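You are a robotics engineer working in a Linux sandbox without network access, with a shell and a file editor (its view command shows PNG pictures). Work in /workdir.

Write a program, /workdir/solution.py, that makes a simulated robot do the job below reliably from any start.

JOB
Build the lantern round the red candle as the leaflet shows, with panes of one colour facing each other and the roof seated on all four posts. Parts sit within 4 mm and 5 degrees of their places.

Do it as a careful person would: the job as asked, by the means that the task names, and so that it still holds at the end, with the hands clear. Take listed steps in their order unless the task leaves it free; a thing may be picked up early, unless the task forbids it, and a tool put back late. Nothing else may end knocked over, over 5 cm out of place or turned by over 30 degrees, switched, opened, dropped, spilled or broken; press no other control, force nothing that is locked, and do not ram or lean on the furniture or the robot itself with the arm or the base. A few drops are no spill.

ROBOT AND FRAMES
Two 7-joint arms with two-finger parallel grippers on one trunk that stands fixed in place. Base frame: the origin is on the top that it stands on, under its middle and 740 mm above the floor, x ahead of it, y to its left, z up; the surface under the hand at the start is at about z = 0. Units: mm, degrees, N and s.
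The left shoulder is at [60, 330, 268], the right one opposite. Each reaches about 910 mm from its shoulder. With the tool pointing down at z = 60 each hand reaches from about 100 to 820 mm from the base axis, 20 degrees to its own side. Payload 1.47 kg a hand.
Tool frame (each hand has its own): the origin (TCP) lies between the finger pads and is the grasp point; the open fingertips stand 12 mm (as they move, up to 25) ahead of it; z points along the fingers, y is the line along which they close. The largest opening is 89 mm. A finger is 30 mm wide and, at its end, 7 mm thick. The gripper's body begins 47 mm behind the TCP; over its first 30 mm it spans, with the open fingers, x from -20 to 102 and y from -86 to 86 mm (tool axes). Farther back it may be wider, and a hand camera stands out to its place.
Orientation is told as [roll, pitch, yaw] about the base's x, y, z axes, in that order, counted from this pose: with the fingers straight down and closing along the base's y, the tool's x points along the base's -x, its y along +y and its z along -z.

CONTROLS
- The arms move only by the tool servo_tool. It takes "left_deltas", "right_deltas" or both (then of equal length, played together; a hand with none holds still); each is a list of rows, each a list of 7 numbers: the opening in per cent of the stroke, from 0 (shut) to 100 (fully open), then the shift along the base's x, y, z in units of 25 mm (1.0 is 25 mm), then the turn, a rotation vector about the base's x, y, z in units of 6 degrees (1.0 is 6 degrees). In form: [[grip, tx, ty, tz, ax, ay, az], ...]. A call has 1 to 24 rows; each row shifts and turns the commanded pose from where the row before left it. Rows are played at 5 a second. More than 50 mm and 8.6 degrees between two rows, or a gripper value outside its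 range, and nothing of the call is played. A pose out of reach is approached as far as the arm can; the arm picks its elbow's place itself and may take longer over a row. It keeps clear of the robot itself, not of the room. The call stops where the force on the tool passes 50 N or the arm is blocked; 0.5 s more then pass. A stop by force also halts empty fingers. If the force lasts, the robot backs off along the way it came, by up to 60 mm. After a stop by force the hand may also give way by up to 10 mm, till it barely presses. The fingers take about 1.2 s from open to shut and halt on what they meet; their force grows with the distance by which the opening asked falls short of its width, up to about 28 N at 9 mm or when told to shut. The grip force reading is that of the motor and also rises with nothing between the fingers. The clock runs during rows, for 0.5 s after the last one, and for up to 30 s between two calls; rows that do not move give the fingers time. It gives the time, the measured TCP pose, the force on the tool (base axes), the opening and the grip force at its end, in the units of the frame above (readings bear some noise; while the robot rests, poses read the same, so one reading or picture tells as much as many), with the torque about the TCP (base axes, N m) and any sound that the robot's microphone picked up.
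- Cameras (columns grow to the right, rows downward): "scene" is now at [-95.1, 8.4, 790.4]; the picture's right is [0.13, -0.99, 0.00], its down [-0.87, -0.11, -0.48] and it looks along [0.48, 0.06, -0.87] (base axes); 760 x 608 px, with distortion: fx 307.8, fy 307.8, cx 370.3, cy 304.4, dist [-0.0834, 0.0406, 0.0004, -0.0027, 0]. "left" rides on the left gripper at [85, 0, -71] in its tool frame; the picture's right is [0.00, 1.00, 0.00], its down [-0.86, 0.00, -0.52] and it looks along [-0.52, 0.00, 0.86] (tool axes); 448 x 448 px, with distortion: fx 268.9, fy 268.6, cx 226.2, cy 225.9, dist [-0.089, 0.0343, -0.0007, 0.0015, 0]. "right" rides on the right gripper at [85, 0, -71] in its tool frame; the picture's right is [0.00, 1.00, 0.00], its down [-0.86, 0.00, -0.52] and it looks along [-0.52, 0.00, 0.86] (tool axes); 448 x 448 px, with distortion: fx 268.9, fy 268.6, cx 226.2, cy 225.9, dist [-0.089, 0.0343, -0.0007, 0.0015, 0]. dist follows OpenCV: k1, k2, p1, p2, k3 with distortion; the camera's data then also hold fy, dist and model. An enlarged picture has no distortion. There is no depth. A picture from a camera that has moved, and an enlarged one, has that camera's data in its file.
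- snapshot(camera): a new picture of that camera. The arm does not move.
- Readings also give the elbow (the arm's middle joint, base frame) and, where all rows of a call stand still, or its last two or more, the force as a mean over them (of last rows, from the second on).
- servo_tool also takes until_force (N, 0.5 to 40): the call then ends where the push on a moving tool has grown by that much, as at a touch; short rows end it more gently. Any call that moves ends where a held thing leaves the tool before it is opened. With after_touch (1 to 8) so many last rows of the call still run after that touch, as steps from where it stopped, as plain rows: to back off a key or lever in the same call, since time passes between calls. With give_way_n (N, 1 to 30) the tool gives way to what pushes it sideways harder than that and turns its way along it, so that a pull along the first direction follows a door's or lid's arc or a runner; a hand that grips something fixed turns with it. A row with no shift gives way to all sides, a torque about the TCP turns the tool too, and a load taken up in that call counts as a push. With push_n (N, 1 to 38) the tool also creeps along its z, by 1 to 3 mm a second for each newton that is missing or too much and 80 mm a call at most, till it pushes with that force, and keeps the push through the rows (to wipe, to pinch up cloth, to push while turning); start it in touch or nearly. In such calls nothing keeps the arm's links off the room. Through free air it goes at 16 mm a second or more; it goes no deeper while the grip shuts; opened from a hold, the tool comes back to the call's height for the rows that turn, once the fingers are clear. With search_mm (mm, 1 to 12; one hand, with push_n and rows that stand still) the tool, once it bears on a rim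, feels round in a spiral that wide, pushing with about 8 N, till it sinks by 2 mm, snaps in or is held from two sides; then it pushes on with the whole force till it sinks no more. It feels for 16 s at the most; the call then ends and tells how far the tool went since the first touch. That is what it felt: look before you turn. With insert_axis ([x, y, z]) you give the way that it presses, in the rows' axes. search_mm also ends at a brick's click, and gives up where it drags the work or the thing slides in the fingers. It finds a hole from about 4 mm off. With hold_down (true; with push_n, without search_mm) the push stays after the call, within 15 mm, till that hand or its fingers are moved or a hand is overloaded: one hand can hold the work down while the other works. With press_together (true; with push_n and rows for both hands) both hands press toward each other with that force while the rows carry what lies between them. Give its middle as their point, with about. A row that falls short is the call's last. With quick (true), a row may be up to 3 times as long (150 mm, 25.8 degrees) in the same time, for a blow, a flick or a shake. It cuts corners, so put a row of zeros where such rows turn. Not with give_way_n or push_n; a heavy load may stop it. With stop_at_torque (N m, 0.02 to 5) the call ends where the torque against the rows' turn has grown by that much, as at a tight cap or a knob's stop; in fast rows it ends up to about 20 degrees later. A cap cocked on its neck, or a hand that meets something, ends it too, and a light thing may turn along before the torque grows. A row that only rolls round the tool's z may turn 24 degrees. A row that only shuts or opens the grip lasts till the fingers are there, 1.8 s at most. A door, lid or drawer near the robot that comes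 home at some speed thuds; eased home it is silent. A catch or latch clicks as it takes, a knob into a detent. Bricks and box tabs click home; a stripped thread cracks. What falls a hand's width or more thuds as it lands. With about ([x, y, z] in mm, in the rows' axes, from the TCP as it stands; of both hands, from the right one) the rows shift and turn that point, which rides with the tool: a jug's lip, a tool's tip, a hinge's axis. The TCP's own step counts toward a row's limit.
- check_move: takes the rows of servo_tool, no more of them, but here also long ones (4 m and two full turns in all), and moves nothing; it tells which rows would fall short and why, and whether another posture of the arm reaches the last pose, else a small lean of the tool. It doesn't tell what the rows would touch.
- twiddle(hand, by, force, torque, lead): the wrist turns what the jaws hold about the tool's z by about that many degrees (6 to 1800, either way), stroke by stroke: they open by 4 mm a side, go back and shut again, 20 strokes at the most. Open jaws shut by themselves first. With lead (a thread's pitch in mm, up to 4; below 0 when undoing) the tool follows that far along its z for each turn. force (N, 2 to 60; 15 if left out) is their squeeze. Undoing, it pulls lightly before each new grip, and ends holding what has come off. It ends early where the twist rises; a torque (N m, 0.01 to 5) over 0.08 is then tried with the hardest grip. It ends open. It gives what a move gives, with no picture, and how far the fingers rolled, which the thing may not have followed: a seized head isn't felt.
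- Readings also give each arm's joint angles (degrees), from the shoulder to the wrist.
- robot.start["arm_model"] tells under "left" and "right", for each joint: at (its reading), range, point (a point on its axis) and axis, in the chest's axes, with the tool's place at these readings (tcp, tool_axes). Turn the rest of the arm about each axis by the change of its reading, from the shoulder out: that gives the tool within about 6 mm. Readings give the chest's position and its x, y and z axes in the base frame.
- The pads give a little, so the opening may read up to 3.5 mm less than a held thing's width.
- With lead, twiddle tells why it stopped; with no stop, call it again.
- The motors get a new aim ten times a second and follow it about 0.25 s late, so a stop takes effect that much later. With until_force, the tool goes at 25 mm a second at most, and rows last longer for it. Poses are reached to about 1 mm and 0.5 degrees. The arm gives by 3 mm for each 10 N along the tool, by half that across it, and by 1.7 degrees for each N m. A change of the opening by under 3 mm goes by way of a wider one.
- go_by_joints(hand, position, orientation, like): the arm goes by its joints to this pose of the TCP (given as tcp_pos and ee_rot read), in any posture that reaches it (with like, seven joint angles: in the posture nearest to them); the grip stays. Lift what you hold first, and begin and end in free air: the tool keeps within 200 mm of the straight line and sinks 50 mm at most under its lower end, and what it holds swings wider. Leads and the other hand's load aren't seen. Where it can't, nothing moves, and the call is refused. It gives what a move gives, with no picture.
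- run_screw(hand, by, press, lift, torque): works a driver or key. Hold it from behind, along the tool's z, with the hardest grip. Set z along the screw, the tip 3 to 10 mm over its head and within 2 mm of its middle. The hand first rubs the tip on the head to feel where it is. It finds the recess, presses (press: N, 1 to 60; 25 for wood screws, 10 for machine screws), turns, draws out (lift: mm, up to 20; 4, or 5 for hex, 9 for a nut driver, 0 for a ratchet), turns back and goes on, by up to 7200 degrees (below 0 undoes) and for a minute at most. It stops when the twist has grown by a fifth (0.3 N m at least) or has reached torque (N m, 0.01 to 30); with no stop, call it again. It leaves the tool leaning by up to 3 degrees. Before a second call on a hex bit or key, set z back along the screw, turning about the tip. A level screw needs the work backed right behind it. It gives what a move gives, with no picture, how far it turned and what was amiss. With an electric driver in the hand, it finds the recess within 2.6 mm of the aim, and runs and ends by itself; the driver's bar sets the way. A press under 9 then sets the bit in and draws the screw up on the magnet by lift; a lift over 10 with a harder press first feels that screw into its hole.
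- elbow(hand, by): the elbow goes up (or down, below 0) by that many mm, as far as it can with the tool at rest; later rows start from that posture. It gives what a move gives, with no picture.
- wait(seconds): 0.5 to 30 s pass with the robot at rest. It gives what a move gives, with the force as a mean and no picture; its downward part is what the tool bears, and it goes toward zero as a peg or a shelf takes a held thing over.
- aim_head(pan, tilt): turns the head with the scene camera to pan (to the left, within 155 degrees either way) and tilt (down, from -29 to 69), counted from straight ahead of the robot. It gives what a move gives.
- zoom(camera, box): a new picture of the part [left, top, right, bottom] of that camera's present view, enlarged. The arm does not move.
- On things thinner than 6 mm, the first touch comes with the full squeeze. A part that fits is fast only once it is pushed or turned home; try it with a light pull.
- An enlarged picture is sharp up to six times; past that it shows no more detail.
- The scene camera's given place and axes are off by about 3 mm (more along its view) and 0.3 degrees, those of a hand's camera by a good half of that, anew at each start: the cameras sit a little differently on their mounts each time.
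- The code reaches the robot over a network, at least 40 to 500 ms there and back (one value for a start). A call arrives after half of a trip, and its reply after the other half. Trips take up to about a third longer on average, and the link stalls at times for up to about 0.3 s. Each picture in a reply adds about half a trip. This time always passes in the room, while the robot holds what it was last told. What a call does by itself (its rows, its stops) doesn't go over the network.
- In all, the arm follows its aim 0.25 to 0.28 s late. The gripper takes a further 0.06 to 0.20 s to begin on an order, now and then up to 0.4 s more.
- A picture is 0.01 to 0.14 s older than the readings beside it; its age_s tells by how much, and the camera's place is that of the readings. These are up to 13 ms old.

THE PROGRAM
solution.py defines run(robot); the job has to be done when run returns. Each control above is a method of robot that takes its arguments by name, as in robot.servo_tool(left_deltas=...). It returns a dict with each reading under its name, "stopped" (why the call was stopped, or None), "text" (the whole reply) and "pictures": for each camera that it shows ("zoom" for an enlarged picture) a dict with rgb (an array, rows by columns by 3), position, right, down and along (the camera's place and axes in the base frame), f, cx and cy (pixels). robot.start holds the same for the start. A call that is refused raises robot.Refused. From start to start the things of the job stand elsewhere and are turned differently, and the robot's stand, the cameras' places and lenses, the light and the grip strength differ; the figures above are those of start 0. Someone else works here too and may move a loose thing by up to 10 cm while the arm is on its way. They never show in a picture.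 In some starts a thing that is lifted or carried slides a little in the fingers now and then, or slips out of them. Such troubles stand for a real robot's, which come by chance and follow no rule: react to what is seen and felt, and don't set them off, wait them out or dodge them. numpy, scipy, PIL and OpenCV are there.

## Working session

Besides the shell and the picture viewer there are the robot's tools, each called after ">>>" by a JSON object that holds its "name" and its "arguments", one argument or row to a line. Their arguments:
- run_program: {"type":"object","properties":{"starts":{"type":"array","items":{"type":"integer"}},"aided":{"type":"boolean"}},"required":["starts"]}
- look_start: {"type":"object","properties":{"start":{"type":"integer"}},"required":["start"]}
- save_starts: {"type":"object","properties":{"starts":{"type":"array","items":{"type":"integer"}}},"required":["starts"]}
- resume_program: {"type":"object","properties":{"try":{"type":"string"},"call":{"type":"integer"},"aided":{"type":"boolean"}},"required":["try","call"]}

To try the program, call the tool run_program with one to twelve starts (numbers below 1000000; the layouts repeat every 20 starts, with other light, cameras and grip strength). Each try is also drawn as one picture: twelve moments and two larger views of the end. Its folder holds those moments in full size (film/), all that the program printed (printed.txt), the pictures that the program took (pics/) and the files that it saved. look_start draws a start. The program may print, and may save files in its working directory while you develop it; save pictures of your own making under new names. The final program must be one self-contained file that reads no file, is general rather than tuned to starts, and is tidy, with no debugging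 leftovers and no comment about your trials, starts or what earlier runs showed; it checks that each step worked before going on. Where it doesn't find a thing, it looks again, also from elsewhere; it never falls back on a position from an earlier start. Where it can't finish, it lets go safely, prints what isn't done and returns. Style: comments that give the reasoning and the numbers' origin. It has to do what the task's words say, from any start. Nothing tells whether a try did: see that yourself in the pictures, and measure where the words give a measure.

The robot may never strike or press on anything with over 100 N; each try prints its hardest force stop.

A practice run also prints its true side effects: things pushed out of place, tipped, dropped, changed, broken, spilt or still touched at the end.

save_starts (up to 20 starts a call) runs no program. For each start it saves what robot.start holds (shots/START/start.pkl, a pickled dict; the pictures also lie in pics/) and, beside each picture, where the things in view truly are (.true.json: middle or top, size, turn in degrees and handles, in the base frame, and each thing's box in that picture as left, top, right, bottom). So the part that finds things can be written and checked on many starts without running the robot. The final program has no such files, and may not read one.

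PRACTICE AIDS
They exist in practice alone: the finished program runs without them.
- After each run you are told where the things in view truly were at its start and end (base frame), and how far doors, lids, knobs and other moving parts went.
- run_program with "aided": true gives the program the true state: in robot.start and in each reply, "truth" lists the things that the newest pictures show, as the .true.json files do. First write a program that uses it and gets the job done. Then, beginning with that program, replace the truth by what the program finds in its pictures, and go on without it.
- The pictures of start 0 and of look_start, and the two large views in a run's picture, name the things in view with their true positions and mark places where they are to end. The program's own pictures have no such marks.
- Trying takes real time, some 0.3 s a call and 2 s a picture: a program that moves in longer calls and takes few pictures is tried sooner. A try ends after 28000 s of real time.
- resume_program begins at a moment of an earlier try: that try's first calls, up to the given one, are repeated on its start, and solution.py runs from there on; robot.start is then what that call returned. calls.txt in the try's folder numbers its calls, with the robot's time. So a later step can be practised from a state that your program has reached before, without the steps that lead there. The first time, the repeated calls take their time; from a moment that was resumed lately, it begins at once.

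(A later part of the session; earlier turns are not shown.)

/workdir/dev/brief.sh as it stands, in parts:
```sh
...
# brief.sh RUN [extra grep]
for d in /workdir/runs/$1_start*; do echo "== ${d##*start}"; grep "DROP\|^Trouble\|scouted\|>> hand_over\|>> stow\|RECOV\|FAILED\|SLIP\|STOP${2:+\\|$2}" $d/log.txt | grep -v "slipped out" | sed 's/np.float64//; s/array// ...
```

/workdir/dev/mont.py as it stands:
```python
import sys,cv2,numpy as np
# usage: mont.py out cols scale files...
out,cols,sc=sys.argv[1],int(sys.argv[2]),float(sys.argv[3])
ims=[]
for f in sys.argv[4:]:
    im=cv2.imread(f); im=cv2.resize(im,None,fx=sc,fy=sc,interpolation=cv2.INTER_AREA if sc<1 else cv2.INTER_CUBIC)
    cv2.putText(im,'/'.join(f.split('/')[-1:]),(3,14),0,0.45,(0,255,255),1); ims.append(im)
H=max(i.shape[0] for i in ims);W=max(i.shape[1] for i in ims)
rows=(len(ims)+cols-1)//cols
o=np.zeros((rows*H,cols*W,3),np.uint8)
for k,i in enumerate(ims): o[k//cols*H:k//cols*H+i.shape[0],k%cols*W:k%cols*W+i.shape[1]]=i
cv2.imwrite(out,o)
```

```bash
cd /workdir; n=$(grep -n ">> inspect" runs/036_start58/log.txt | head -1 | cut -d: -f1); tail -n +$n runs/036_start58/log.txt | grep -v "ELBOW\|chk " | sed 's/np.float64//g; s/array//g' | cut -c1-150 | awk '/miss/{c++; if(c>3)next} !/miss/{c=0} {print}' | head -120
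```

```text
[455   602] >> inspect
[458   604]   fit <genexpr> foot s0.77 n137 d [ 0.11  0.11  0.   -0.   -0.    0.02] at [294.6  38.6   0. ] 26.6
[458   604]   fit <genexpr> foot s0.77 n137 d [ 0.11  0.11  0.   -0.   -0.    0.02] at [294.6  38.6   0. ] 26.6
[459   604]   fit <genexpr> post s0.90 n144 d [-0.25  0.08  0.01  0.19  0.32 -1.25] at [272.9 -25.9 158. ] 25.4
[459   604]   fit <genexpr> post s0.90 n144 d [-0.24  0.07  0.03  0.2   0.37 -1.27] at [273.  -25.9 158. ] 25.4
[460   604]   fit <genexpr> post s0.89 n130 d [ 0.26  0.25 -0.1  -0.33 -0.13  0.6 ] at [358.7  17.3 157.9] 117.2
[460   604]   fit <genexpr> post s0.89 n130 d [ 0.26  0.26 -0.08 -0.36 -0.13  0.57] at [358.7  17.3 157.9] 117.2
[461   604]   fit <genexpr> post s0.81 n86 d [ 0.2  -0.56  0.02 -0.05  0.13 -1.41] at [315.5 103.4 158. ] -154.8
[461   604]   fit <genexpr> post s0.82 n86 d [ 0.2  -0.57 -0.01 -0.25  0.22 -1.41] at [315.5 103.4 158. ] -154.8
[462   604]   fit <genexpr> post s0.93 n86 d [-0.52 -0.49  0.06  0.15  0.17  0.9 ] at [229.5  60.2 158.1] -62.5
[462   604]   fit <genexpr> post s0.93 n86 d [-0.53 -0.52  0.01  0.16  0.37  0.66] at [229.5  60.2 158. ] -62.7
[462   604] >> fetch_loose
[463   604]   plan right cost 92 [(([ 244., -231.,  149.]), -186, 'tilt 22'), (([ 212., -228.,   70.]), -186, 'tilt 22'), (([299.,  36., 218.]), -213,
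[469   614]   fit <genexpr> roof s0.87 n287 d [ 1.37 -3.71  0.   -0.    0.   -0.31] at [ 211.1 -228.3   65. ] 53.8
[469   614]   fit <genexpr> roof s0.88 n287 d [ 1.37 -3.73  0.   -0.    0.   -0.3 ] at [ 211.1 -228.3   65. ] 53.8
[471   617]   fit <genexpr> roof s0.84 n243 d [ 0.36  0.06  0.   -0.    0.    0.02] at [ 211.2 -227.9   65. ] 53.8
[471   617]   fit <genexpr> roof s0.83 n243 d [ 0.34  0.07  0.   -0.    0.   -0.02] at [ 211.2 -228.    65. ] 53.8
[472   620]   feel grasp False lowest 52.25 off [-0.47  0.09  0.51] F [0.  0.3 0.1]
[473   621]   feel grasp False lowest 44.85 off [ 0.64  0.11 -0.4 ] F [-0.1 -0.2 -0.9]
[475   626] @state
[477   631] >> install
[478   631]   fit check_hold roof s0.77 n216 d [ 0.34  0.81 -0.16 -0.03 -0.31 -0.33] at [294.7  40.2 250.9] 26.1
[478   631]   hold [  4.09  -0.7   -7.    -6.15  21.59 -30.07] w 27.4
[479   631]   fit <genexpr> foot s0.80 n79 d [ 0.03 -0.3  -0.    0.   -0.   -0.14] at [294.7  38.3  -0. ] 26.5
[479   631]   fit <genexpr> foot s0.80 n79 d [ 0.04 -0.3  -0.   -0.   -0.   -0.15] at [294.8  38.3  -0. ] 26.5
[482   639]   felt [ 4.08 -0.7  -7.02]
[483   639]   fit check_hold roof s0.66 n203 d [0.43 3.17 0.9  0.77 0.24 0.28] at [292.6  41.5 231.1] 26.6
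[483   639]   hold [  6.75  -2.68  -7.13  -6.06  20.78 -29.79] w 27.4
[484   639]   fit <genexpr> foot s0.86 n90 d [ 0.25 -0.09 -0.    0.   -0.    0.06] at [295.   38.4  -0. ] 26.6
[484   639]   fit <genexpr> foot s0.87 n90 d [ 0.25 -0.1  -0.    0.   -0.    0.06] at [295.   38.4  -0. ] 26.6
[488   645]   miss [0.95 0.84] z 1.02 aim [0. 0.]
[492   650]   miss [ 0.31 -0.51] z 0.82 aim [-0.2 -0.2]
[496   655]   miss [-1.38  0.89] z 0.82 aim [-0.8  0.2]
[505   665]   enter False [-1.15 -1.23  2.72] F [-0.1 -0.7 -1.3]
[509   674]   felt [ 6.49 -2.69 -7.79]
[510   674]   fit check_hold roof s0.73 n205 d [ 0.42  1.15 -0.8  -0.9   0.79 -0.34] at [295.   40.4 229.1] 26.4
[510   674]   hold [  6.93  -3.63  -8.82  -5.13  21.44 -30.33] w 27.4
[511   674]   fit <genexpr> foot s0.93 n100 d [-0.21 -0.03 -0.   -0.   -0.   -0.01] at [294.8  38.2  -0. ] 26.5
[511   674]   fit <genexpr> foot s0.93 n100 d [-0.22 -0.03 -0.   -0.   -0.   -0.02] at [294.8  38.2  -0. ] 26.5
[515   680]   miss [1.51 0.  ] z -0.59 aim [0. 0.]
[519   686]   miss [-0.52  0.57] z -0.60 aim [-0.3  0. ]
[523   691]   miss [ 0.08 -0.18] z -0.69 aim [-0.2 -0.7]
[536   708]   enter False [-2.19 -1.08  2.02] F [ 0.4 -0.5 -3. ]
[540   716]   felt [ 7.26 -3.64 -7.98]
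[541   716]   fit check_hold roof s0.68 n205 d [ 0.67 -0.1  -1.61  0.02  1.12 -0.27] at [295.6  37.8 229.7] 26.2
[541   716]   hold [  6.26  -4.15  -9.33  -4.1   21.11 -30.8 ] w 27.4
[542   716]   fit <genexpr> foot s0.91 n102 d [-0.1  -0.09 -0.   -0.   -0.   -0.02] at [294.8  38.1  -0. ] 26.5
[542   716]   fit <genexpr> foot s0.90 n102 d [-0.1  -0.09 -0.   -0.   -0.   -0.02] at [294.8  38.1  -0. ] 26.5
[546   723]   miss [0.53 0.2 ] z -1.36 aim [0. 0.]
[550   728]   miss [-1.55 -0.49] z -1.07 aim [-0.6 -0.3]
[554   734]   miss [ 0.42 -0.04] z -1.58 aim [ 0.4 -0.9]
[579   768]   enter False [-1.05 -1.74  0.96] F [ 0.2 -0.5 -1.7]
[583   777]   felt [ 7.   -4.2  -7.44]
[584   777]   fit check_hold roof s0.67 n204 d [ 0.22  0.24 -1.57 -0.11  0.84 -0.4 ] at [294.1  37.3 229.5] 26.3
[584   777]   hold [  6.51  -4.47  -8.95  -3.34  20.98 -31.36] w 27.4
[585   777]   fit <genexpr> foot s0.91 n102 d [ 0.03  0.31 -0.   -0.   -0.    0.03] at [294.7  38.4  -0. ] 26.6
[585   777]   fit <genexpr> foot s0.91 n102 d [ 0.03  0.31 -0.   -0.   -0.    0.03] at [294.7  38.4  -0. ] 26.6
[590   784]   miss [0.27 0.06] z -0.64 aim [0. 0.]
[594   789]   miss [-0.86 -0.41] z -0.69 aim [-0.9 -0.5]
[598   794]   enter True [ 0.23  1.58 -3.65] F [-0.2  0.2  4. ]
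[604   805]   set_down False [-1.42 -1.26  7.21] F [-0.4  1.  -2.4]
Trouble: the roof doesn't go into its place.
[605   807] >> back_off
[607   808] @state
[609   808] >> install
[610   808]   fit check_hold roof s0.69 n203 d [ 0.57  0.63 -0.31 -0.62 -1.09 -0.37] at [295.1  39.2 251.1] 26.0
[610   808]   hold [  6.61  -5.26  -9.36  -4.29  21.89 -31.55] w 27.4
[611   808]   fit <genexpr> foot s0.80 n104 d [ 0.1  -0.15 -0.    0.   -0.    0.01] at [294.8  38.3  -0. ] 26.6
[611   808]   fit <genexpr> foot s0.80 n104 d [ 0.1  -0.15 -0.    0.   -0.    0.01] at [294.8  38.3  -0. ] 26.6
[614   816]   felt [ 6.5  -5.25 -9.63]
[615   816]   fit check_hold roof s0.69 n203 d [ 0.23 -0.12 -0.02 -0.2   0.11 -0.07] at [294.8  37.6 229.9] 26.6
[615   816]   hold [  6.28  -5.39  -9.57  -4.14  22.05 -31.65] w 27.4
[616   816]   fit <genexpr> foot s0.91 n98 d [ 0.02 -0.11 -0.    0.   -0.   -0.01] at [294.9  38.2  -0. ] 26.6
[616   816]   fit <genexpr> foot s0.91 n98 d [ 0.03 -0.11 -0.    0.   -0.   -0.01] at [294.9  38.2  -0. ] 26.6
[619   822]   miss [-0.01 -0.77] z -1.52 aim [0. 0.]
[623   828]   miss [-0.09  0.65] z -1.73 aim [0.  0.5]
[627   833]   miss [ 0.28 -0.23] z -1.86 aim [0.8 0.1]
[636   846]   enter False [ 0.82  0.29 -0.13] F [ 0.5 -0.2 -2. ]
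[640   855]   felt [ 7.12 -5.46 -7.5 ]
[641   855]   fit check_hold roof s0.72 n202 d [ 0.12 -0.11 -1.82 -0.2   1.34 -0.14] at [294.3  38.3 228.5] 26.7
[641   855]   hold [  6.29  -5.44  -9.13  -2.82  21.87 -32.05] w 27.4
[642   855]   fit <genexpr> foot s0.91 n98 d [-0.1  -0.06 -0.    0.   -0.    0.  ] at [294.8  38.1  -0. ] 26.6
[642   855]   fit <genexpr> foot s0.91 n98 d [-0.11 -0.06 -0.    0.   -0.    0.  ] at [294.8  38.1  -0. ] 26.6
[646   862]   miss [ 0.28 -1.36] z -0.14 aim [0. 0.]
[649   865]   enter True [ 0.12  1.73 -3.68] F [-0.5 -0.2 -0.7]
[655   876]   set_down False [-0.89  0.08  6.44] F [ 0.1  0.7 -2.4]
[659   884]   felt [  5.72  -5.36 -10.56]
[660   884]   fit check_hold roof s0.72 n204 d [-0.41  0.27  1.46 -0.05 -1.47 -0.55] at [294.3  38.5 231.7] 25.8
[660   884]   hold [  6.67  -5.24  -9.36  -4.33  22.33 -32.32] w 27.4
[661   884]   fit <genexpr> foot s0.89 n99 d [ 0.28  0.07 -0.    0.   -0.    0.01] at [295.1  38.3  -0. ] 26.6
[661   884]   fit <genexpr> foot s0.90 n99 d [ 0.29  0.07 -0.    0.   -0.    0.  ] at [295.1  38.3  -0. ] 26.6
[665   890]   miss [-0.17  0.25] z -1.32 aim [0. 0.]
[669   895]   miss [ 0.02 -0.59] z -1.10 aim [ 0.5 -0.6]
[673   900]   miss [ 3.22 -0.14] z -2.36 aim [1.1 0.6]
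[677   906]   enter True [ 2.05  1.39 -4.22] F [-1.3  0.9  3.5]
[683   916]   set_down False [-1.02 -1.2   6.77] F [ 0.1  0.4 -2.1]
[687   925]   felt [ 6.74 -5.24 -9.22]
[688   925]   fit check_hold roof s0.71 n204 d [ 0.46 -0.53 -0.02 -0.04 -0.11 -0.26] at [296.1  38.6 229.3] 26.0
[688   925]   hold [  6.08  -5.35  -8.98  -4.48  22.39 -32.55] w 27.4
[689   925]   fit <genexpr> foot s0.87 n98 d [ 0.14 -0.2  -0.    0.   -0.    0.01] at [295.3  38.2  -0. ] 26.6
[689   925]   fit <genexpr> foot s0.87 n98 d [ 0.15 -0.2  -0.    0.   -0.    0.  ] at [295.3  38.2  -0. ] 26.6
[694   932]   miss [-0.06  0.68] z -1.57 aim [0. 0.]
[698   938]   miss [-0.9  -0.74] z -1.69 aim [ 0.1 -1. ]
[702   943]   miss [ 0.84 -0.85] z -1.82 aim [ 1.2 -0.5]
[710   955]   enter True [ 0.28  1.13 -4.46] F [-0.8  0.1  2.4]
[716   965]   set_down False [-1.23  0.04  6.03] F [-0.1 -0.7 -1.3]
Trouble: the roof doesn't go into its place.
[717   967] >> back_off
[719   967] @state
[719   967] >> stow
[723   973]   fit check_hold roof s0.73 n208 d [-2.67 -0.14 -0.4   0.17 -2.48 -0.92] at [ 148.4 -154.1  101.2] 58.8
[723   973]   hold [  7.18  -3.02  -9.78  -7.09  22.91 -32.97] w 27.4
[726   980]   feel lower True lowest -2.59 off [-0.6   1.3  12.27] F [-0.1  0.4 -1.4]
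[726   980]   let go roof top at [ 150.01 -149.05   62.75] on foot [-213.68 -102.52   62.75] tilt 0.2 F [-0.1  0.4 -1.4]
[728   983] @state
[728   983] >> inspect
[731   986]   fit <genexpr> foot s0.82 n137 d [-0.42  0.1  -0.   -0.   -0.    0.07] at [294.9  38.1  -0. ] 26.6
[731   986]   fit <genexpr> foot s0.82 n137 d [-0.42  0.1  -0.   -0.   -0.    0.07] at [294.9  38.1  -0. ] 26.6
[732   986]   fit <genexpr> post s0.85 n86 d [-0.51 -0.49 -0.01  0.14  0.01  0.69] at [273.2 -27.  158. ] 27.3
[732   986]   fit <genexpr> post s0.86 n86 d [-0.63 -0.52 -0.08  0.32 -0.45  0.64] at [273.1 -27.1 157.9] 27.3
```

```bash
cd /workdir/runs/036_start58; python3 ../../dev/mont.py /tmp/m.png 3 1.0 $(ls fit_478_*roof* | tail -1) $(ls fit_483_*roof* | tail -1) $(ls fit_615_*roof* | tail -1) $(ls fit_723_*roof* | tail -1) $(ls fit_7[5-9]*check_hold_roof* | head -2); tail -32 log.txt | grep -v "ELBOW\|chk " | sed 's/np.float64//g; s/array//g' | cut -c1-170; cd /workdir; grep -n "ROOF" src/20_parts.py; for d in runs/035_start* runs/036_start*; do echo -n "${d##*start}: "; grep "check_hold roof" $d/log.txt | head -3 | awk '{printf "%s ", $6}'; grep "plan " $d/log.txt | tail -1 | grep -o "tilt [0-9]*" | head -1 | tr '\n' ' '; n=$(grep -n ">> inspect" $d/log.txt | head -1 | cut -d: -f1); [ -n "$n" ] && tail -n +$n $d/log.txt | grep -c miss; [ -n "$n" ] && tail -n +$n $d/log.txt | grep " hold " | head -2 | cut -c14-70; done
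```

```text
[751  1013]   hold [ 7.18  0.52 -4.77  0.1  12.53  0.26] w 28.0
[752  1013]   fit <genexpr> foot s0.69 n170 d [ 0.   -0.09 -0.    0.   -0.    0.04] at [294.9  38.   -0. ] 26.7
[752  1013]   fit <genexpr> foot s0.68 n170 d [ 0.   -0.09 -0.    0.   -0.    0.04] at [294.9  38.   -0. ] 26.7
[755  1021]   felt [ 7.27  0.52 -4.37]
[756  1021]   fit check_hold roof s0.71 n223 d [ 0.35  0.83  0.33 -0.34  0.01 -0.02] at [294.   39.  230.2] 26.7
[756  1021]   hold [ 7.   -0.31 -3.97  0.43 12.52  0.2 ] w 28.0
[757  1021]   fit <genexpr> foot s0.84 n172 d [-0.13  0.16  0.   -0.   -0.    0.  ] at [294.7  38.1   0. ] 26.7
[757  1021]   fit <genexpr> foot s0.84 n172 d [-0.13  0.16  0.   -0.   -0.    0.  ] at [294.7  38.1   0. ] 26.7
[763  1029]   miss [ 0.39 -0.6 ] z 0.33 aim [0. 0.]
[767  1034]   miss [0.19 1.01] z 0.14 aim [-0.2  0.4]
[771  1039]   miss [0.19 1.01] z 0.44 aim [-0.7 -0.1]
[775  1044]   miss [-0.75 -0.65] z 0.24 aim [-0.9 -0.4]
[779  1049]   miss [1.42 0.44] z 0.43 aim [ 1.6 -0.2]
[780  1050]   enter False [-0.14  0.89  3.03] F [-0.3 -0.2 -2. ]
[784  1059]   felt [ 6.91 -0.3  -4.4 ]
[785  1059]   fit check_hold roof s0.69 n223 d [-0.   -0.47  0.39  0.2   0.03 -0.01] at [294.6  39.  231.1] 26.7
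[785  1059]   hold [ 6.99  0.17 -4.02  0.23 12.49  0.21] w 28.0
[786  1059]   fit <genexpr> foot s0.88 n176 d [ 0.2   0.1  -0.    0.   -0.   -0.01] at [294.8  38.3  -0. ] 26.7
[786  1059]   fit <genexpr> foot s0.88 n176 d [ 0.2   0.1  -0.    0.   -0.   -0.01] at [294.8  38.3  -0. ] 26.7
[790  1065]   miss [0.29 0.21] z 0.38 aim [0. 0.]
[794  1070]   miss [ 0.33 -0.15] z 0.28 aim [-0.4 -0.4]
[798  1075]   enter True [-1.01  0.75 -6.22] F [-0.5 -0.2 -1.8]
[799  1078]   set_down True [-0.68  0.08  0.39] F [-0.9 -0.6 -1.9]
[799  1078]   let go roof top at [294.08  37.93 213.39] on foot [ -0.85   0.01 213.39] tilt 0.1 F [-0.9 -0.6 -1.9]
[802  1081]   fit is_seated roof s0.87 n251 d [ 0.36  0.14 -0.11 -0.04 -0.25  0.05] at [295.1  38.6 212.9] 26.7
[802  1081]   seated True
[802  1081] >> back_off
[804  1083] >> park
The lantern is built.
[811  1091] END
14:ROOF_HEIGHT = 65.0
15:ROOF_SOCKET_DEPTH = 10.0
84:    shape = Shape("copper", 4, period=90).prism(rectangle(66, 66), -ROOF_HEIGHT, -52)
117:ROOF = make_roof()
121:         POST: "post", PANE: "pane", ROOF: "roof"}
122:LENGTH = {CANDLE: CANDLE_HEIGHT, POST: POST_LENGTH, PANE: PANE_HEIGHT, ROOF: ROOF_HEIGHT}
40: s0.73 s0.73 tilt 22 0
 hold [ 2.69 -0.99 -6.14  7.73 26.53 30.72] w 27.4
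 hold [ 3.27 -0.11 -6.3   7.29 26.48 30.86] w 27.4
41: s0.49 s0.40 s0.49 tilt 22 0
 hold [ 3.09  0.11 -4.86  9.2  30.24 31.46] w 27.8
 hold [ 4.51 -0.59 -9.22  8.82 30.04 32.39] w 27.8
43: s0.75 s0.78 tilt 0 0
 hold [ 0.92 -1.22 -3.36 -0.11  0.34  0.26] w 28.3
 hold [ 0.66 -1.   -3.13 -0.08  0.54  0.18] w 28.3
44: s0.70 s0.68 tilt 12 0
 hold [  2.02  -0.89  -8.57  -4.12  11.02 -32.86] w 27.9
 hold [  2.16  -1.    -9.19  -4.05  11.07 -32.86] w 27.9
45: s0.66 s0.69 tilt 0 0
 hold [ 2.81 -0.24 -0.54 -0.09 -0.57  0.43] w 28.1
 hold [ 0.96 -0.6  -0.21  0.17 -0.51  0.39] w 28.1
46: s0.78 s0.65 s0.76 tilt 22 0
 hold [  2.13  -0.03  -5.95  -6.03  21.63 -29.94] w 27.5
 hold [  1.79  -0.41  -5.91  -6.02  21.58 -29.96] w 27.5
47: s0.79 s0.70 tilt 22 0
 hold [ 2.98 -0.87 -6.65  5.97 22.65 30.05] w 27.5
 hold [ 3.04 -1.14 -6.78  6.04 22.67 30.12] w 27.5
49: s0.68 s0.70 tilt 12 0
 hold [ 4.36  0.73 -2.47  2.88  8.64 29.74] w 27.8
 hold [ 6.01  1.89 -4.53  2.94 10.51 30.57] w 27.8
50: s0.77 s0.81 tilt 0 0
 hold [-0.25  1.28 -0.44 -0.21 -0.32 -0.14] w 27.8
 hold [-0.45  0.81  0.11 -0.29  0.02 -0.23] w 27.8
51: s0.83 s0.64 s0.79 tilt 12 0
 hold [ 1.65 -0.63 -7.45  0.04 11.51  1.09] w 28.3
 hold [ 2.01 -0.06 -7.25  0.05 11.62  1.11] w 28.3
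42: s0.69 s0.79 tilt 0 0
 hold [ 0.35 -0.94 -0.81 -0.17  0.19 30.31] w 27.7
 hold [-0.33 -0.81 -0.57 -0.11  0.25 29.98] w 27.7
48: s0.71 s0.72 tilt 22 0
 hold [ 4.17  0.   -7.96  5.91 21.88 30.13] w 27.6
 hold [ 3.52  0.09 -8.23  5.93 22.15 30.26] w 27.6
52: s0.72 s0.63 s0.73 tilt 0 0
 hold [ 1.61  1.75  0.67 -0.15  0.15 -0.11] w 27.8
 hold [ 1.65  1.17  0.43 -0.09  0.49 -0.16] w 27.8
53: s0.76 s0.75 tilt 22 0
 hold [ 3.23  0.71 -6.35 -0.23 21.91  0.37] w 27.7
 hold [ 3.67  1.04 -6.37 -0.24 21.58  0.33] w 27.7
54: s0.76 s0.71 s0.64 tilt 12 11
 hold [ 2.59  0.77 -4.27  2.86 11.91 30.21] w 27.7
 hold [ 6.76  2.69 -5.48  2.92 14.06 30.69] w 27.7
55: s0.52 s0.51 s0.51 tilt 22 27
 hold [ -1.26  -1.42 -12.86  -6.38  21.62 -32.64] w 27.5
 hold [  1.78  -4.44 -15.17  -5.8   22.47 -32.82] w 27.5
56: s0.81 s0.69 s0.67 tilt 12 6
 hold [ 2.56  0.93 -4.42 -0.1  11.71 -0.13] w 27.9
 hold [ 6.63  0.64 -4.11  0.03 11.27 -0.16] w 27.9
57: tilt 1 58: s0.77 s0.66 s0.73 tilt 12 42
 hold [  4.09  -0.7   -7.    -6.15  21.59 -30.07] w 27.4
 hold [  6.75  -2.68  -7.13  -6.06  20.78 -29.79] w 27.4
59: tilt 15 
```

View /tmp/m.png

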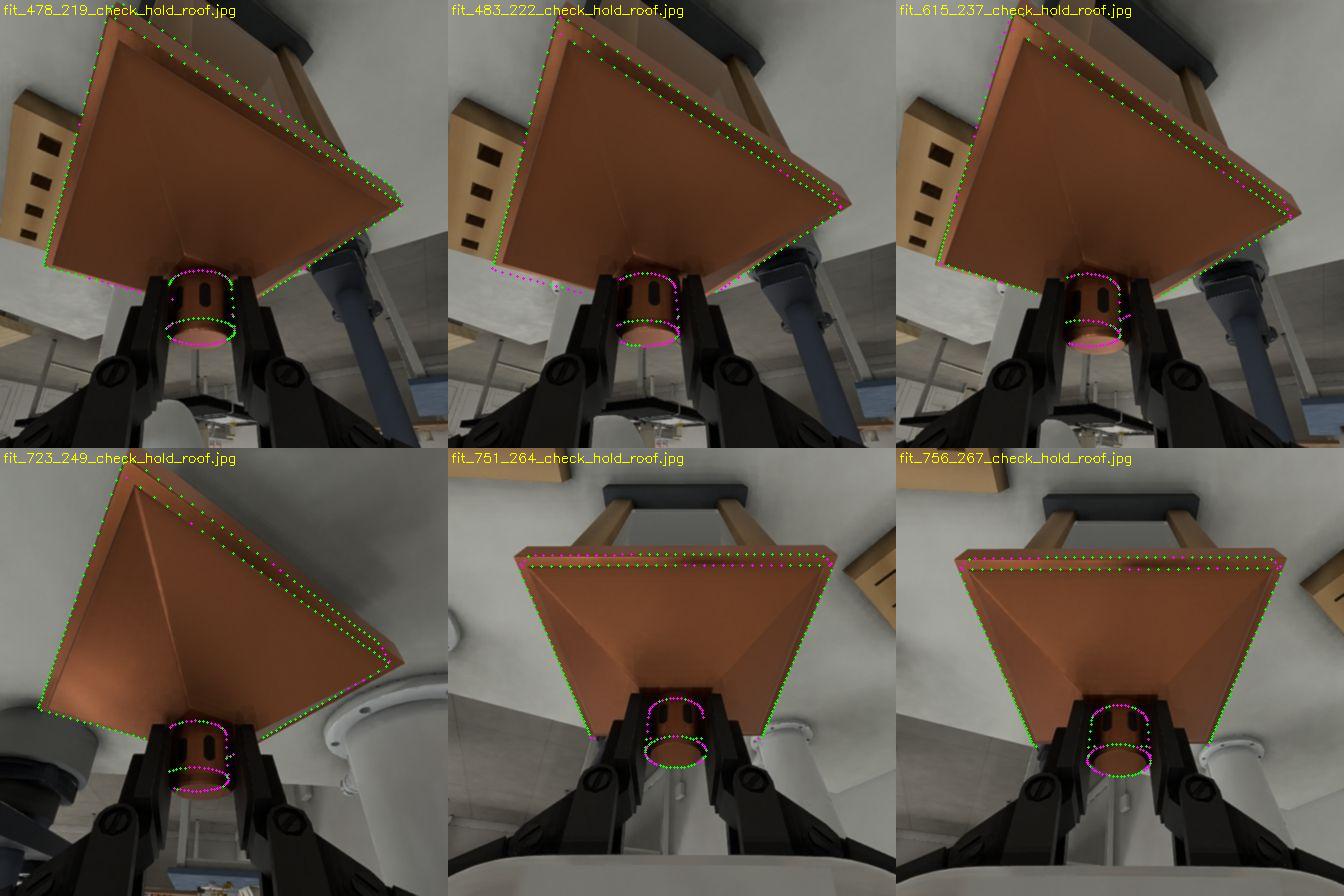

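```bash
cd /workdir
cat src/20_parts.py; sed -n 1,250p src/30_vision.py
```

```text
# ----------------------------------------------------------------------------------------------
# The kit. All sizes were measured on the parts in enlarged pictures.
# ----------------------------------------------------------------------------------------------

FOOT_TOP = 24.0
SOCKET = 48.0            # from the foot's middle to a socket's, along either side
SOCKET_DEPTH = 16.0
RECESS_DEPTH = 8.0
CANDLE_HEIGHT = 70.0
POST_LENGTH = 150.0
POST_TOP = FOOT_TOP - SOCKET_DEPTH + POST_LENGTH
GROOVE_FLOOR = 5.0       # from a post's axis; grooves are 4 mm wide and 4 mm deep
PANE_WIDTH, PANE_HEIGHT = 85.0, 120.0
ROOF_HEIGHT = 65.0
ROOF_SOCKET_DEPTH = 10.0
RACK_TOP, RACK_FLOOR = 30.0, 8.0
POST_HOLES = (-82.5, -27.5, 27.5, 82.5)
PANE_SLOTS = (-66.0, -22.0, 22.0, 66.0)


def rectangle(a, b, middle=(0, 0)):
    return np.array([(a, -b), (a, b), (-a, b), (-a, -b)], float) + middle


def circle(radius):
    angle = np.radians(np.arange(0, 360, 7.5))
    return radius * np.c_[np.cos(angle), np.sin(angle)]


class Shape:
    """A part as a camera sees it: points on its edges, and the solids that fill its outline."""

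    def __init__(self, paint, spacing, period=360, inner=0.4):
        self.paint, self.spacing, self.period = paint, spacing, period
        self.inner = inner                 # how surely edges within the outline show
        self.samples = np.zeros((0, 14))   # point, tangent, both faces' normals, bevel, smooth
        self.solids = []                   # corner points of convex pieces
        self.boxes = []                    # the same pieces, roughly, for hiding and clearance
        self.load = []                     # room where other parts may stand on it

    def edge(self, p, q, a, b, bevel=0.0, smooth=False, spacing=None):
        """An edge from p to q between faces with normals a and b. A smooth one belongs to a
        curved face and shows only where it is the outline."""
        p, q = np.array(p, float), np.array(q, float)
        count = max(1, round(norm(q - p) / (spacing or self.spacing)))
        rows = [np.r_[p + (q - p) * (i + 0.5) / count, unit(q - p), a, b, bevel, smooth]
                for i in range(count)]
        self.samples = np.vstack([self.samples, rows])
        return self

    def prism(self, outline, low, high, bevel=0.0, rim_spacing=None):
        for before, p, q in zip(np.roll(outline, 1, 0), outline, np.roll(outline, -1, 0)):
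            side, last = (unit(np.cross([*d, 0], Z)) for d in (q - p, p - before))
            self.edge([*p, high], [*q, high], side, Z, bevel, spacing=rim_spacing)
            self.edge([*p, low], [*q, low], side, -Z, bevel, spacing=rim_spacing)
            smooth = side @ last > 0.9
            self.edge([*p, low], [*p, high], side, last, 0 if smooth else bevel, smooth)
        self.solids.append(np.array([[*p, z] for p in outline for z in (low, high)]))
        self.boxes.append(Box.between([*outline.min(0), low], [*outline.max(0), high]))
        return self

    def pocket(self, outline, z):
        """The rim of a hole in a top face."""
        for p, q in zip(outline, np.roll(outline, -1, 0)):
            self.edge([*p, z], [*q, z], unit(np.cross(Z, [*(q - p), 0])), Z, spacing=3.5)
        return self

    def placed(self, T, margin=0.0):
        return [box.moved(T).grown(margin) for box in self.boxes]

    def corners(self, T):
        return apply(T, np.vstack(self.solids))


def make_foot():
    shape = Shape("dark", 4, period=90, inner=1).prism(rectangle(66, 66), 0, FOOT_TOP)
    for middle in rectangle(SOCKET, SOCKET):
        shape.pocket(rectangle(9.5, 9.5, middle), FOOT_TOP)
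    return shape.pocket(circle(26), FOOT_TOP)


def make_roof():
    """A plate, a hipped top on it, and a chamfered knob."""
    shape = Shape("copper", 4, period=90).prism(rectangle(66, 66), -ROOF_HEIGHT, -52)
    shape.prism(circle(14), -24, -3)
    shape.solids.append(np.r_[np.c_[rectangle(62, 62), [-52] * 4],
                              np.c_[rectangle(17, 17), [-24] * 4]])
    shape.boxes.append(Box.between([-40, -40, -52], [40, 40, -38]))
    return shape


def make_rack(a, b, holes, height):
    shape = Shape("wood", 5, period=180).prism(rectangle(a, b), 0, RACK_TOP)
    shape.load = [Box.between([x - holes[1], -holes[2], RACK_TOP], [x + holes[1], holes[2], height])
                  for x in holes[0]]
    return shape


def make_groove():
    """The edges that a groove in its +x face adds to a post."""
    shape = Shape(None, 0.6)
    shape.edge([GROOVE_FLOOR, -1.4, 0], [GROOVE_FLOOR, 1.4, 0], X, Z)
    for side in (-1, 1):
        shape.edge([5.6, 2 * side, 0], [8.0, 2 * side, 0], -side * Y, Z)
    return shape


# The foot and the racks have their origin under their middle. Parts that get carried have it in
# the middle of their top, where the fingers hold them. A post's grooves face its +x and +y; a
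# pane's width runs along its x.
FOOT = make_foot()
POST_RACK = make_rack(110, 35, (POST_HOLES, 11, 11), RACK_FLOOR + POST_LENGTH)
PANE_RACK = make_rack(90, 55, (PANE_SLOTS, 5, 44), RACK_FLOOR + PANE_HEIGHT)
CANDLE = Shape("red", 4, period=1, inner=0.25).prism(circle(25), -CANDLE_HEIGHT, 0, bevel=1.0)
POST = Shape("wood", 5, period=90).prism(rectangle(9, 9), -POST_LENGTH, 0, 0.6, rim_spacing=1.2)
PANE = Shape(None, 4, period=180).prism(rectangle(PANE_WIDTH / 2, 1.5), -PANE_HEIGHT, 0)
ROOF = make_roof()
GROOVE = make_groove()

NAMES = {FOOT: "foot", POST_RACK: "post block", PANE_RACK: "pane block", CANDLE: "candle",
         POST: "post", PANE: "pane", ROOF: "roof"}
LENGTH = {CANDLE: CANDLE_HEIGHT, POST: POST_LENGTH, PANE: PANE_HEIGHT, ROOF: ROOF_HEIGHT}
RACKS = {POST: POST_RACK, PANE: PANE_RACK}


def middle_of(shape, T):
    return apply(T, -LENGTH[shape] / 2 * Z)


def flipped(shape, T):
    """The pose with the part's other end as its top."""
    return T @ pose(-LENGTH[shape] * Z) @ turn(X, 180)



# ----------------------------------------------------------------------------------------------
# Seeing: colour finds a part roughly, its edges give the pose.
# ----------------------------------------------------------------------------------------------

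class Lens:
    """A camera's geometry. `mount` corrects its stated pose; `blockers` are boxes known to stand
    in its way."""

    def __init__(self, picture, mount=np.eye(4), blockers=()):
        self.stated = pose(picture["position"])
        axes = np.array([picture["right"], picture["down"], picture["along"]], float).T
        self.stated[:3, :3] = Rotation.from_matrix(axes).as_matrix()
        self.frame = self.stated @ mount
        self.focal = np.array([picture["f"], picture.get("fy", picture["f"])], float)
        self.centre = np.array([picture["cx"], picture["cy"]], float)
        self.dist = np.array(picture.get("dist", np.zeros(5)), float)
        self.size = np.array(np.shape(picture["rgb"])[1::-1])
        self.blockers = [box for box in blockers if box.distance(at(self.frame)) > 0]

    def project(self, points):
        q = apply(inv(self.frame), points)
        flat = np.clip(q[..., :2] / np.maximum(q[..., 2:], 1.0), -3, 3)
        if self.dist.any():
            (x, y), (k1, k2, p1, p2, k3) = np.moveaxis(flat, -1, 0), self.dist
            r2 = x * x + y * y
            radial = 1 + r2 * (k1 + r2 * (k2 + r2 * k3))
            flat = np.stack([x * radial + 2 * p1 * x * y + p2 * (r2 + 2 * x * x),
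                             y * radial + 2 * p2 * x * y + p1 * (r2 + 2 * y * y)], -1)
        return flat * self.focal + self.centre

    def point_at(self, pixel, z):
        """Where the line of sight through a pixel reaches the height z; None if it doesn't."""
        flat = ((np.asarray(pixel, float) - self.centre) / self.focal).reshape(1, 1, 2)
        ray = self.frame[:3, :3] @ [*cv2.undistortPoints(flat, np.eye(3), self.dist).ravel(), 1]
        if ray[2] > -0.2 or z > self.frame[2, 3]:
            return None
        return at(self.frame) + ray * (z - self.frame[2, 3]) / ray[2]

    def shows(self, points, blockers=(), border=3):
        pixels = self.project(points)
        seen = ((pixels > border) & (pixels < self.size - 1 - border)).all(1)
        for box in [*self.blockers, *blockers]:
            seen &= ~box.hides(at(self.frame), points)
        return seen

    def box_round(self, points):
        """A zoom box that holds the points, with the picture's proportions. Beyond six times a
        zoom shows no more."""
        pixels = self.project(points).clip(0, self.size)
        share = np.clip(((np.ptp(pixels, axis=0) + 8) / self.size).max(), 1 / 6, 1)
        size = self.size * share
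        corner = ((pixels.min(0) + pixels.max(0) - size) / 2).clip(0, self.size - size)
        return [int(n) for n in (*corner, *(corner + size))]


class View(Lens):
    """A picture. `white` is the table's colour in its camera."""

    def __init__(self, picture, mount=np.eye(4), blockers=(), white=None):
        super().__init__(picture, mount, blockers)
        self.rgb = cv2.GaussianBlur(np.asarray(picture["rgb"], np.float32), (0, 0), 0.7)
        self.white = self.table_colour() if white is None else white
        self.masks = {}

    def sample(self, image, pixels):
        pixels = pixels.astype(np.float32)
        return cv2.remap(image, pixels[..., 0], pixels[..., 1], cv2.INTER_LINEAR,
                         borderMode=cv2.BORDER_REPLICATE)

    def table_colour(self):
        """The light grey table is most of what lies in front of the robot."""
        grid = np.mgrid[0:600:12, -500:500:12, 0:1].reshape(3, -1).T
        grid = grid[self.shows(grid)]
        colours = self.sample(self.rgb, self.project(grid)[None])[0] if len(grid) > 200 \
            else self.rgb[::4, ::4].reshape(-1, 3)
        grey = colours[np.ptp(colours, axis=1) < 0.25 * colours.max(1)]
        return np.median(grey[grey.sum(1) >= np.median(grey.sum(1))], 0)

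    def tint(self, rgb):
        """Hue, saturation and brightness against the table. They come from the logarithms of
        red to green and green to blue, which shade and exposure leave alone."""
        r, g, b = np.moveaxis((rgb + 2) / self.white, -1, 0)
        warm, yellow = np.log(r / g), np.log(g / b)
        return np.degrees(np.arctan2(yellow, warm)), np.hypot(warm, yellow), (r + g + b) / 3

    def tint_at(self, points):
        return np.median(self.tint(self.sample(self.rgb, self.project(points)[None])[0]), 1)

    def mask(self, paint):
        """Where a paint shows. Measured hue and saturation: candle 0 and 0.6 to 1, roof 39 and
        0.7, wood 55 and 0.4, amber pane 44 and 0.3; the foot is 0.4 times as bright as the table."""
        if not self.masks:
            hue, strength, light = self.tint(self.rgb)
            self.masks = {
                "red": (abs(hue) < 18) & (strength > 0.4),
                "copper": (abs(hue - 37) < 11) & (strength > 0.5),
                "wood": (abs(hue - 59) < 13) & (strength > 0.22),
                "amber": (abs(hue - 47) < 17) & (strength > 0.15) & (strength < 0.5),
                "dark": (light < 0.6) & ((strength < 0.15) | (abs(wrap(hue + 125)) < 60)),
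            }
        return self.masks[paint].astype(np.float32)


def outline(view, solids, origin, size):
    """Convex solids drawn into a window of the picture."""
    image = np.zeros(size[::-1], np.uint8)
    for corners in solids:
        pixels = np.round((view.project(corners) - origin) * 8).astype(np.int32)
        cv2.fillConvexPoly(image, cv2.convexHull(pixels), 1, shift=3)
    return image


def overlap(view, mask, shape, T, slack):
    """Slides the part's outline over a mask by up to `slack` mm. Gives the best score (the share
    of paint inside less that in a band around it, 1 at best) and the pose there."""
    middle = shape.corners(T).mean(0)
    scale = view.focal[0] / max(apply(inv(view.frame), middle)[2], 50)
    band, play = max(2, round(9 * scale)), round(slack * scale)
    pixels = view.project(shape.corners(T))
    origin = np.floor(pixels.min(0)).astype(int) - band - 1
    size = np.ceil(pixels.max(0)).astype(int) + band + 2 - origin
    if size.max() > view.size.max():
        return 0.0, T
    inside = outline(view, [apply(T, s) for s in shape.solids], origin, size)
    load = outline(view, [box.moved(T).corners() for box in shape.load], origin, size)
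    ring = cv2.dilate(inside, np.ones((2 * band + 1,) * 2, np.uint8)) * (1 - inside) * (1 - load)
    inside = inside * (1 - 0.7 * load)
    template = np.float32(inside / max(inside.sum(), 1) - ring / max(ring.sum(), 1))
    window = cv2.warpAffine(mask, np.float32(np.c_[np.eye(2), play - origin]),
                            tuple(int(n) for n in size + 2 * play))
    _, score, _, best = cv2.minMaxLoc(cv2.matchTemplate(window, template, cv2.TM_CCORR))
    moved = view.point_at(view.project(middle) + best - play, middle[2])
    return (0.0, T) if moved is None else (score, shifted(T, moved - middle))


def seeds(view, mask, z, extent):
    """Places to start from: the middle of each patch of paint, and a grid over those that are
    so large that the part may have run together with something else."""
    _, labels, stats, centres = cv2.connectedComponentsWithStats(
        cv2.morphologyEx(mask.astype(np.uint8), cv2.MORPH_CLOSE, np.ones((3, 3), np.uint8)))
    grid = np.mgrid[-200:750:60, -700:701:60, 0:1].reshape(3, -1).T + Z * z
    grid = grid[view.shows(grid)]
    under = labels[tuple(view.project(grid).round().astype(int).T[::-1])]
    for label in range(1, len(stats)):
        area, seed = stats[label, cv2.CC_STAT_AREA], view.point_at(centres[label], z)
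        far = norm(seed - at(view.frame)) if seed is not None else 1000
        share = area * (far / view.focal[0]) ** 2 / extent[:2].prod()
        if share > 2.5:
            yield from grid[under == label][::1 + (under == label).sum() // 60]
        if 0.1 < share < 12 and seed is not None and -250 < seed[0] < 800 and abs(seed[1]) < 750:
            yield seed


def spot(view, shape, rest, paint=None, least=0.35):
    """Rough poses where the paint has the outline of the part, the likeliest first. `rest` is
    its pose when it lies at the origin with no turn."""
    mask = view.mask(paint or shape.paint)
    corners = shape.corners(rest)
    middle, extent = corners.mean(0), np.ptp(corners, axis=0)
    period = shape.period if tilt_of(rest) < 1 else 180
    found = []
    for seed in seeds(view, mask, middle[2], extent):
        score, T = max((overlap(view, mask, shape, pose(seed, yaw) @ shifted(rest, -middle), 70)
                        for yaw in np.arange(0, period, 10)), key=lambda r: r[0])
        if score < 0.6 * least:
            continue
        for change in (6, 3, 1.5):
            pivot = pose(shape.corners(T).mean(0))
            score, T = max((overlap(view, mask, shape, pivot @ pose(yaw=a) @ inv(pivot) @ T, 12)
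                            for a in (0, -change, change)), key=lambda r: r[0])
        if score > least:
            found.append((score, T))
    found.sort(key=lambda r: -r[0])
    return [T for i, (_, T) in enumerate(found) if all(apart(T, U) > 15 for _, U in found[:i])]


class Edges:
    """The edges that a part at a pose should show in a view, and the picture across each."""

    STEP = 0.5           # pixels between samples across an edge
    FAINT = 0.02         # contrast per pixel that counts half; the grain is a fifth of it

    def __init__(self, shape, T, view, blockers, spread):
        point, tangent, a, b = np.split(shape.samples[:, :12], 4, axis=1)
        bevel, smooth = shape.samples[:, 12:13], shape.samples[:, 13] > 0
        sight = unit(apply(inv(T), at(view.frame)) - point)
        faces = np.c_[(sight * a).sum(1), (sight * b).sum(1)]
        rim = faces.min(1) <= 0
        out = unit(np.cross(tangent, sight))
        out *= np.where((out * (a + b)).sum(1) < 0, -1, 1)[:, None]
        # A rounded edge shows its outline a little inside the sharp one.
        point = point + bevel * (np.where(rim[:, None], out, unit(a + b)) - a - b)
        keep = (faces.max(1) > 0) & (rim | ~smooth) & view.shows(apply(T, point), blockers)
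        if len(shape.boxes) > 1:
            for box in shape.placed(T, -4.5):
                keep &= ~box.hides(at(view.frame), apply(T, point))
        self.count = keep.sum()
        if not self.count:
            return
        point, tangent, out, rim, smooth = (n[keep] for n in (point, tangent, out, rim, smooth))
        # How surely each should show: less so between two faces of one colour, on a curved
        # face's shiny flank, in the shade along the table, and behind what stands on the part.
        place = apply(T, point)
        self.due = np.where(rim & ~smooth & (place[:, 2] > 5), 1.0, shape.inner)
        for box in shape.load:
            self.due[box.moved(T).hides(at(view.frame), place)] = 0.1
        self.pixel = view.project(apply(T, point))
        along = unit(view.project(apply(T, point + 0.1 * tangent)) - self.pixel)
        outward = view.project(apply(T, point + out)) - self.pixel
        self.normal = np.c_[-along[:, 1], along[:, 0]]
        self.normal *= np.where((outward * self.normal).sum(1) < 0, -1, 1)[:, None]
        self.scale = norm(outward)
        # How far each edge moves across itself for a step in each of the six pose numbers.
        self.slope = np.stack([((view.project(apply(T @ step(d), point)) - self.pixel)
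                                * self.normal).sum(1) * 20 for d in np.eye(6) / 20], 1)
        reach = int(np.clip(2.5 * norm(self.slope * spread).max() + 5, 0, 110))
        self.offsets = np.arange(-reach, reach + 0.1, self.STEP)
        line = self.pixel[:, None] + self.normal[:, None] * self.offsets[None, :, None]
        colour = np.mean([view.sample(view.rgb, line + along[:, None] * d) for d in (-1, 0, 1)], 0)
        change = norm(ndimage.gaussian_filter1d(colour, 1.2, axis=1, order=1)) / self.STEP / 1.73
        before, after = np.roll(change, 1, 1), np.roll(change, -1, 1)
        self.where = self.offsets + self.STEP * np.clip(
            (after - before) / (2 * (2 * change - before - after) + 1e-9), -0.5, 0.5)
        contrast = change / (colour.mean(2) + 20)
        self.weight = contrast ** 2 / (contrast ** 2 + self.FAINT ** 2)
        self.weight *= (change > before) & (change >= after)
        # The weak echo that sharpening leaves beside a strong edge is no edge.
        self.weight *= change > 0.3 * ndimage.maximum_filter1d(change, 17, axis=1)
        self.weight *= ((line > 0) & (line < view.size - 1)).all(2)
        self.plain = self.weight.copy()
        if shape.paint:
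            painted = view.sample(view.mask(shape.paint), line)
            inner = np.maximum(np.roll(painted, 4, 1), np.roll(painted, 7, 1))
            outer = np.roll(painted, -6, 1)
            # Shade or a pane in front may dull the paint, so it is no more than a preference.
            self.weight *= (0.4 + 0.6 * inner) * np.where(rim[:, None], 1 - 0.3 * outer,
                                                          0.5 + 0.25 * outer)

    def scores(self, steps, width):
        """How well the edges agree with the picture for many small changes of the pose."""
        cells = 2 * round(width / self.STEP / 2) + 1
        field = ndimage.maximum_filter1d(self.weight, cells, axis=1, mode="constant")
        field = ndimage.uniform_filter1d(field, cells, axis=1, mode="constant")
        index = np.round((steps @ self.slope.T - self.offsets[0]) / self.STEP).astype(int)
        return field[np.arange(self.count), index.clip(0, len(self.offsets) - 1)].sum(1)

    def nearest(self, width):
        """For each point: how far off its edge in the picture is, how much it counts, and how
        clear it is whatever its colour."""
        best = (self.weight * np.exp(-0.5 * (self.offsets / width) ** 2)).argmax(1)
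```

```bash
cd /workdir; sed -n 250,335p src/30_vision.py; ls dev; ls runs/036_start58/pics | head -5; ls runs/036_start58/pics | wc -l; sed -n 1,30p dev/lib.py 2>/dev/null
```

```text
        best = (self.weight * np.exp(-0.5 * (self.offsets / width) ** 2)).argmax(1)
        rows = np.arange(self.count)
        return self.where[rows, best], self.weight[rows, best], self.plain[rows, best]


# support: the share of the expected edge points that were found; cov: of the six pose numbers.
Fit = namedtuple("Fit", "pose support count cov")


def fit(shape, guess, views, spread, blockers=()):
    """The pose near `guess` at which the part's edges lie on those in the pictures. `spread` says
    how far each of the six pose numbers (in the part's own axes) may be off; 0 holds it fixed."""
    spread = np.maximum(np.array(spread, float), 1e-4)

    def measure(T, reach):
        return [e for e in (Edges(shape, T, v, blockers, reach) for v in views) if e.count]

    # Parallel edges make many false matches, so the whole range is sampled first, and then ever
    # closer round the best samples.
    edges = measure(guess, spread)
    if not edges:
        return Fit(guess, 0.0, 0, np.diag(spread ** 2))
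    random = np.random.default_rng(0)
    best = np.zeros((1, 6))
    for share in (1, 0.4, 0.2, 0.1, 0.05):
        steps = best[random.integers(len(best), size=2000)]
        steps = np.r_[best, steps + random.normal(size=steps.shape) * spread * share]
        score = sum(e.scores(steps, max(1.5, 0.3 * share * np.median(norm(e.slope * spread))))
                    for e in edges) - ((steps / spread) ** 2).sum(1) / 4
        best = steps[np.argsort(-score)[:30]]
    T = guess @ step(best[0])
    for width in (3, 2, 1.2, 1.2):
        edges = measure(T, 0 * spread)
        if not edges:
            return Fit(guess, 0.0, 0, np.diag(spread ** 2))
        off, clear, plain = np.concatenate([e.nearest(width) for e in edges], 1)
        slope = np.vstack([e.slope for e in edges])
        slack = 0.7 + 0.12 * np.concatenate([e.scale for e in edges])
        change, drift = np.zeros(6), unstep(inv(guess) @ T)
        for _ in range(5):
            rest = (off - slope @ change) / slack
            # Neighbouring points share their errors, so each counts for less than it might.
            weight = 2 * clear / slack ** 2 / (1 + (rest * 1.8 / width) ** 2) ** 2
            cov = inv(slope.T @ (slope * weight[:, None]) + np.diag(spread ** -2))
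            change = cov @ (slope.T @ (weight * off) - drift / spread ** 2)
        T = T @ step(change)
    due = np.concatenate([e.due for e in edges])
    return Fit(T, np.average((abs(rest) < 1) & (plain > 0.25), weights=due), len(rest), cov)


def groove_turn(post, views, blockers=()):
    """The post's pose, turned so that its grooves face +x and +y; None if the notches in its top
    aren't plain to see."""
    marks = np.zeros(4)
    for side in range(4):
        found = [Edges(GROOVE, post @ pose(yaw=90 * side), v, blockers, np.zeros(6)) for v in views]
        clear = [clear * (abs(off) < 1 + 0.4 * e.scale)
                 for e in found if e.count for off, clear, _ in [e.nearest(1 + 0.4 * e.scale.mean())]]
        marks[side] = np.concatenate(clear).mean() if clear else 0
    pairs = marks + np.roll(marks, -1)
    second, first = np.argsort(pairs)[-2:]
    return post @ pose(yaw=90 * first) if pairs[first] - pairs[second] > 0.2 else None


def calibrate(sightings, foot):
    """The correction to a hand camera's stated pose that lets all its sightings (view, fit) of
    the foot agree on one foot flat on the table. Gives it, the foot and the worst misfit."""
    # Readings of the hand's place are good to 0.15 mm; the mount is off by 2 mm and 0.2 degrees.
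    jitter = np.diag(np.square([0.15, 0.15, 0.2, 0.04, 0.04, 0.04]))
    mount_spread = np.array([2, 2, 2, 0.25, 0.25, 0.25])
    whiten = [inv(np.linalg.cholesky(found.cov + jitter)) for _, found in sightings]

    def misfits(p):
        place = pose([p[0], p[1], 0], p[2])
        return np.array([w @ unstep(inv(view.stated @ step(p[3:]) @ inv(view.frame) @ found.pose)
                                    @ place) for (view, found), w in zip(sightings, whiten)])

    p = least_squares(lambda p: np.r_[misfits(p).ravel(), p[3:] / mount_spread],
                      np.r_[at(foot)[:2], yaw_of(foot), np.zeros(6)], loss="soft_l1", f_scale=2).x
    return step(p[3:]), pose([p[0], p[1], 0], p[2]), abs(misfits(p)).max()


_all.py
a.png
b.png
bp.py
brief.sh
build.sh
col.py
drill_moved.py
drill_reach.py
drop2.py
drop3.py
drop4.py
drop5.py
drops.py
ed.py
exp.py
fit0.py
hooks.py
kin.py
lib.py
mkres.py
mont.py
probe_sh.py
res1.py
sheet.py
sheet0.png
sheet1.png
src_v1
src_v2
t1.py
t2.py
t3.py
t4.py
t5.py
t6.py
t_elb.py
t_elb2.py
t_find.py
t_find2.py
t_mast.py
t_show.py
t_spot.py
000_left.json
000_left.png
000_right.json
000_right.png
000_scene.json
336
import glob,json,pickle,cv2,numpy as np,sys
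np.set_printoptions(precision=2,suppress=True,linewidth=170)
src=''.join(open(f).read() for f in sorted(glob.glob('/workdir/src/[1-9]*.py')))
open('/workdir/dev/_all.py','w').write(src)
sys.path.insert(0,'/workdir/dev')
from _all import *
import _all as S
def pic(f):
    c=json.load(open(f[:-4]+'.json'));c['rgb']=cv2.imread(f)[:,:,::-1].copy();return c
def draw(view,shape,T,blockers=(),im=None,k=2):
    if im is None: im=cv2.resize(view.rgb.clip(0,255).astype(np.uint8)[:,:,::-1],None,fx=k,fy=k,interpolation=cv2.INTER_CUBIC)
    e=Edges(shape,T,view,blockers,np.zeros(6))
    if e.count:
        off,_,cl=e.nearest(1.2)
        for p,o,c,s in zip(e.pixel,off,cl,e.scale):
            cv2.circle(im,tuple(int(round(x)) for x in ((p+.5)*k-.5)),1,(0,255,0) if abs(o)<.7+.12*s and c>.25 else (255,0,255),-1)
    return im
SH={v:k for k,v in NAMES.items()}
def fits(run):
    R='/workdir/runs/'+run+'/'
    files=[f for f in sorted(glob.glob(R+'pics/*.png'),key=lambda f:int(f.split('/')[-1].split('_')[0])) if not f.split('/')[-1].startswith('000_')]
    for n,who,name,guess,recs,spread,bl,res in pickle.load(open(R+'fits.pkl','rb')):
        mk=lambda recs=recs:[View(pic(files[i-1]),m,[Box(*b) for b in own],w) for i,m,own,w in recs]
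        yield dict(n=n,who=who,name=name,shape=SH.get(name),guess=guess,views=mk,spread=spread,bl=[Box(*b) for b in bl],res=Fit(*res))
def drops(run='019'):
    for R in sorted(glob.glob(f'/workdir/runs/{run}_start*'),key=lambda s:int(s.split('start')[-1])):
        files=[f for f in sorted(glob.glob(R+'/pics/*.png'),key=lambda f:int(f.split('/')[-1].split('_')[0])) if not f.split('/')[-1].startswith('000_')]
        try: D=pickle.load(open(R+'/drops.pkl','rb'))
        except OSError: continue
        for name,near,recs,things,far,truth in D:
```

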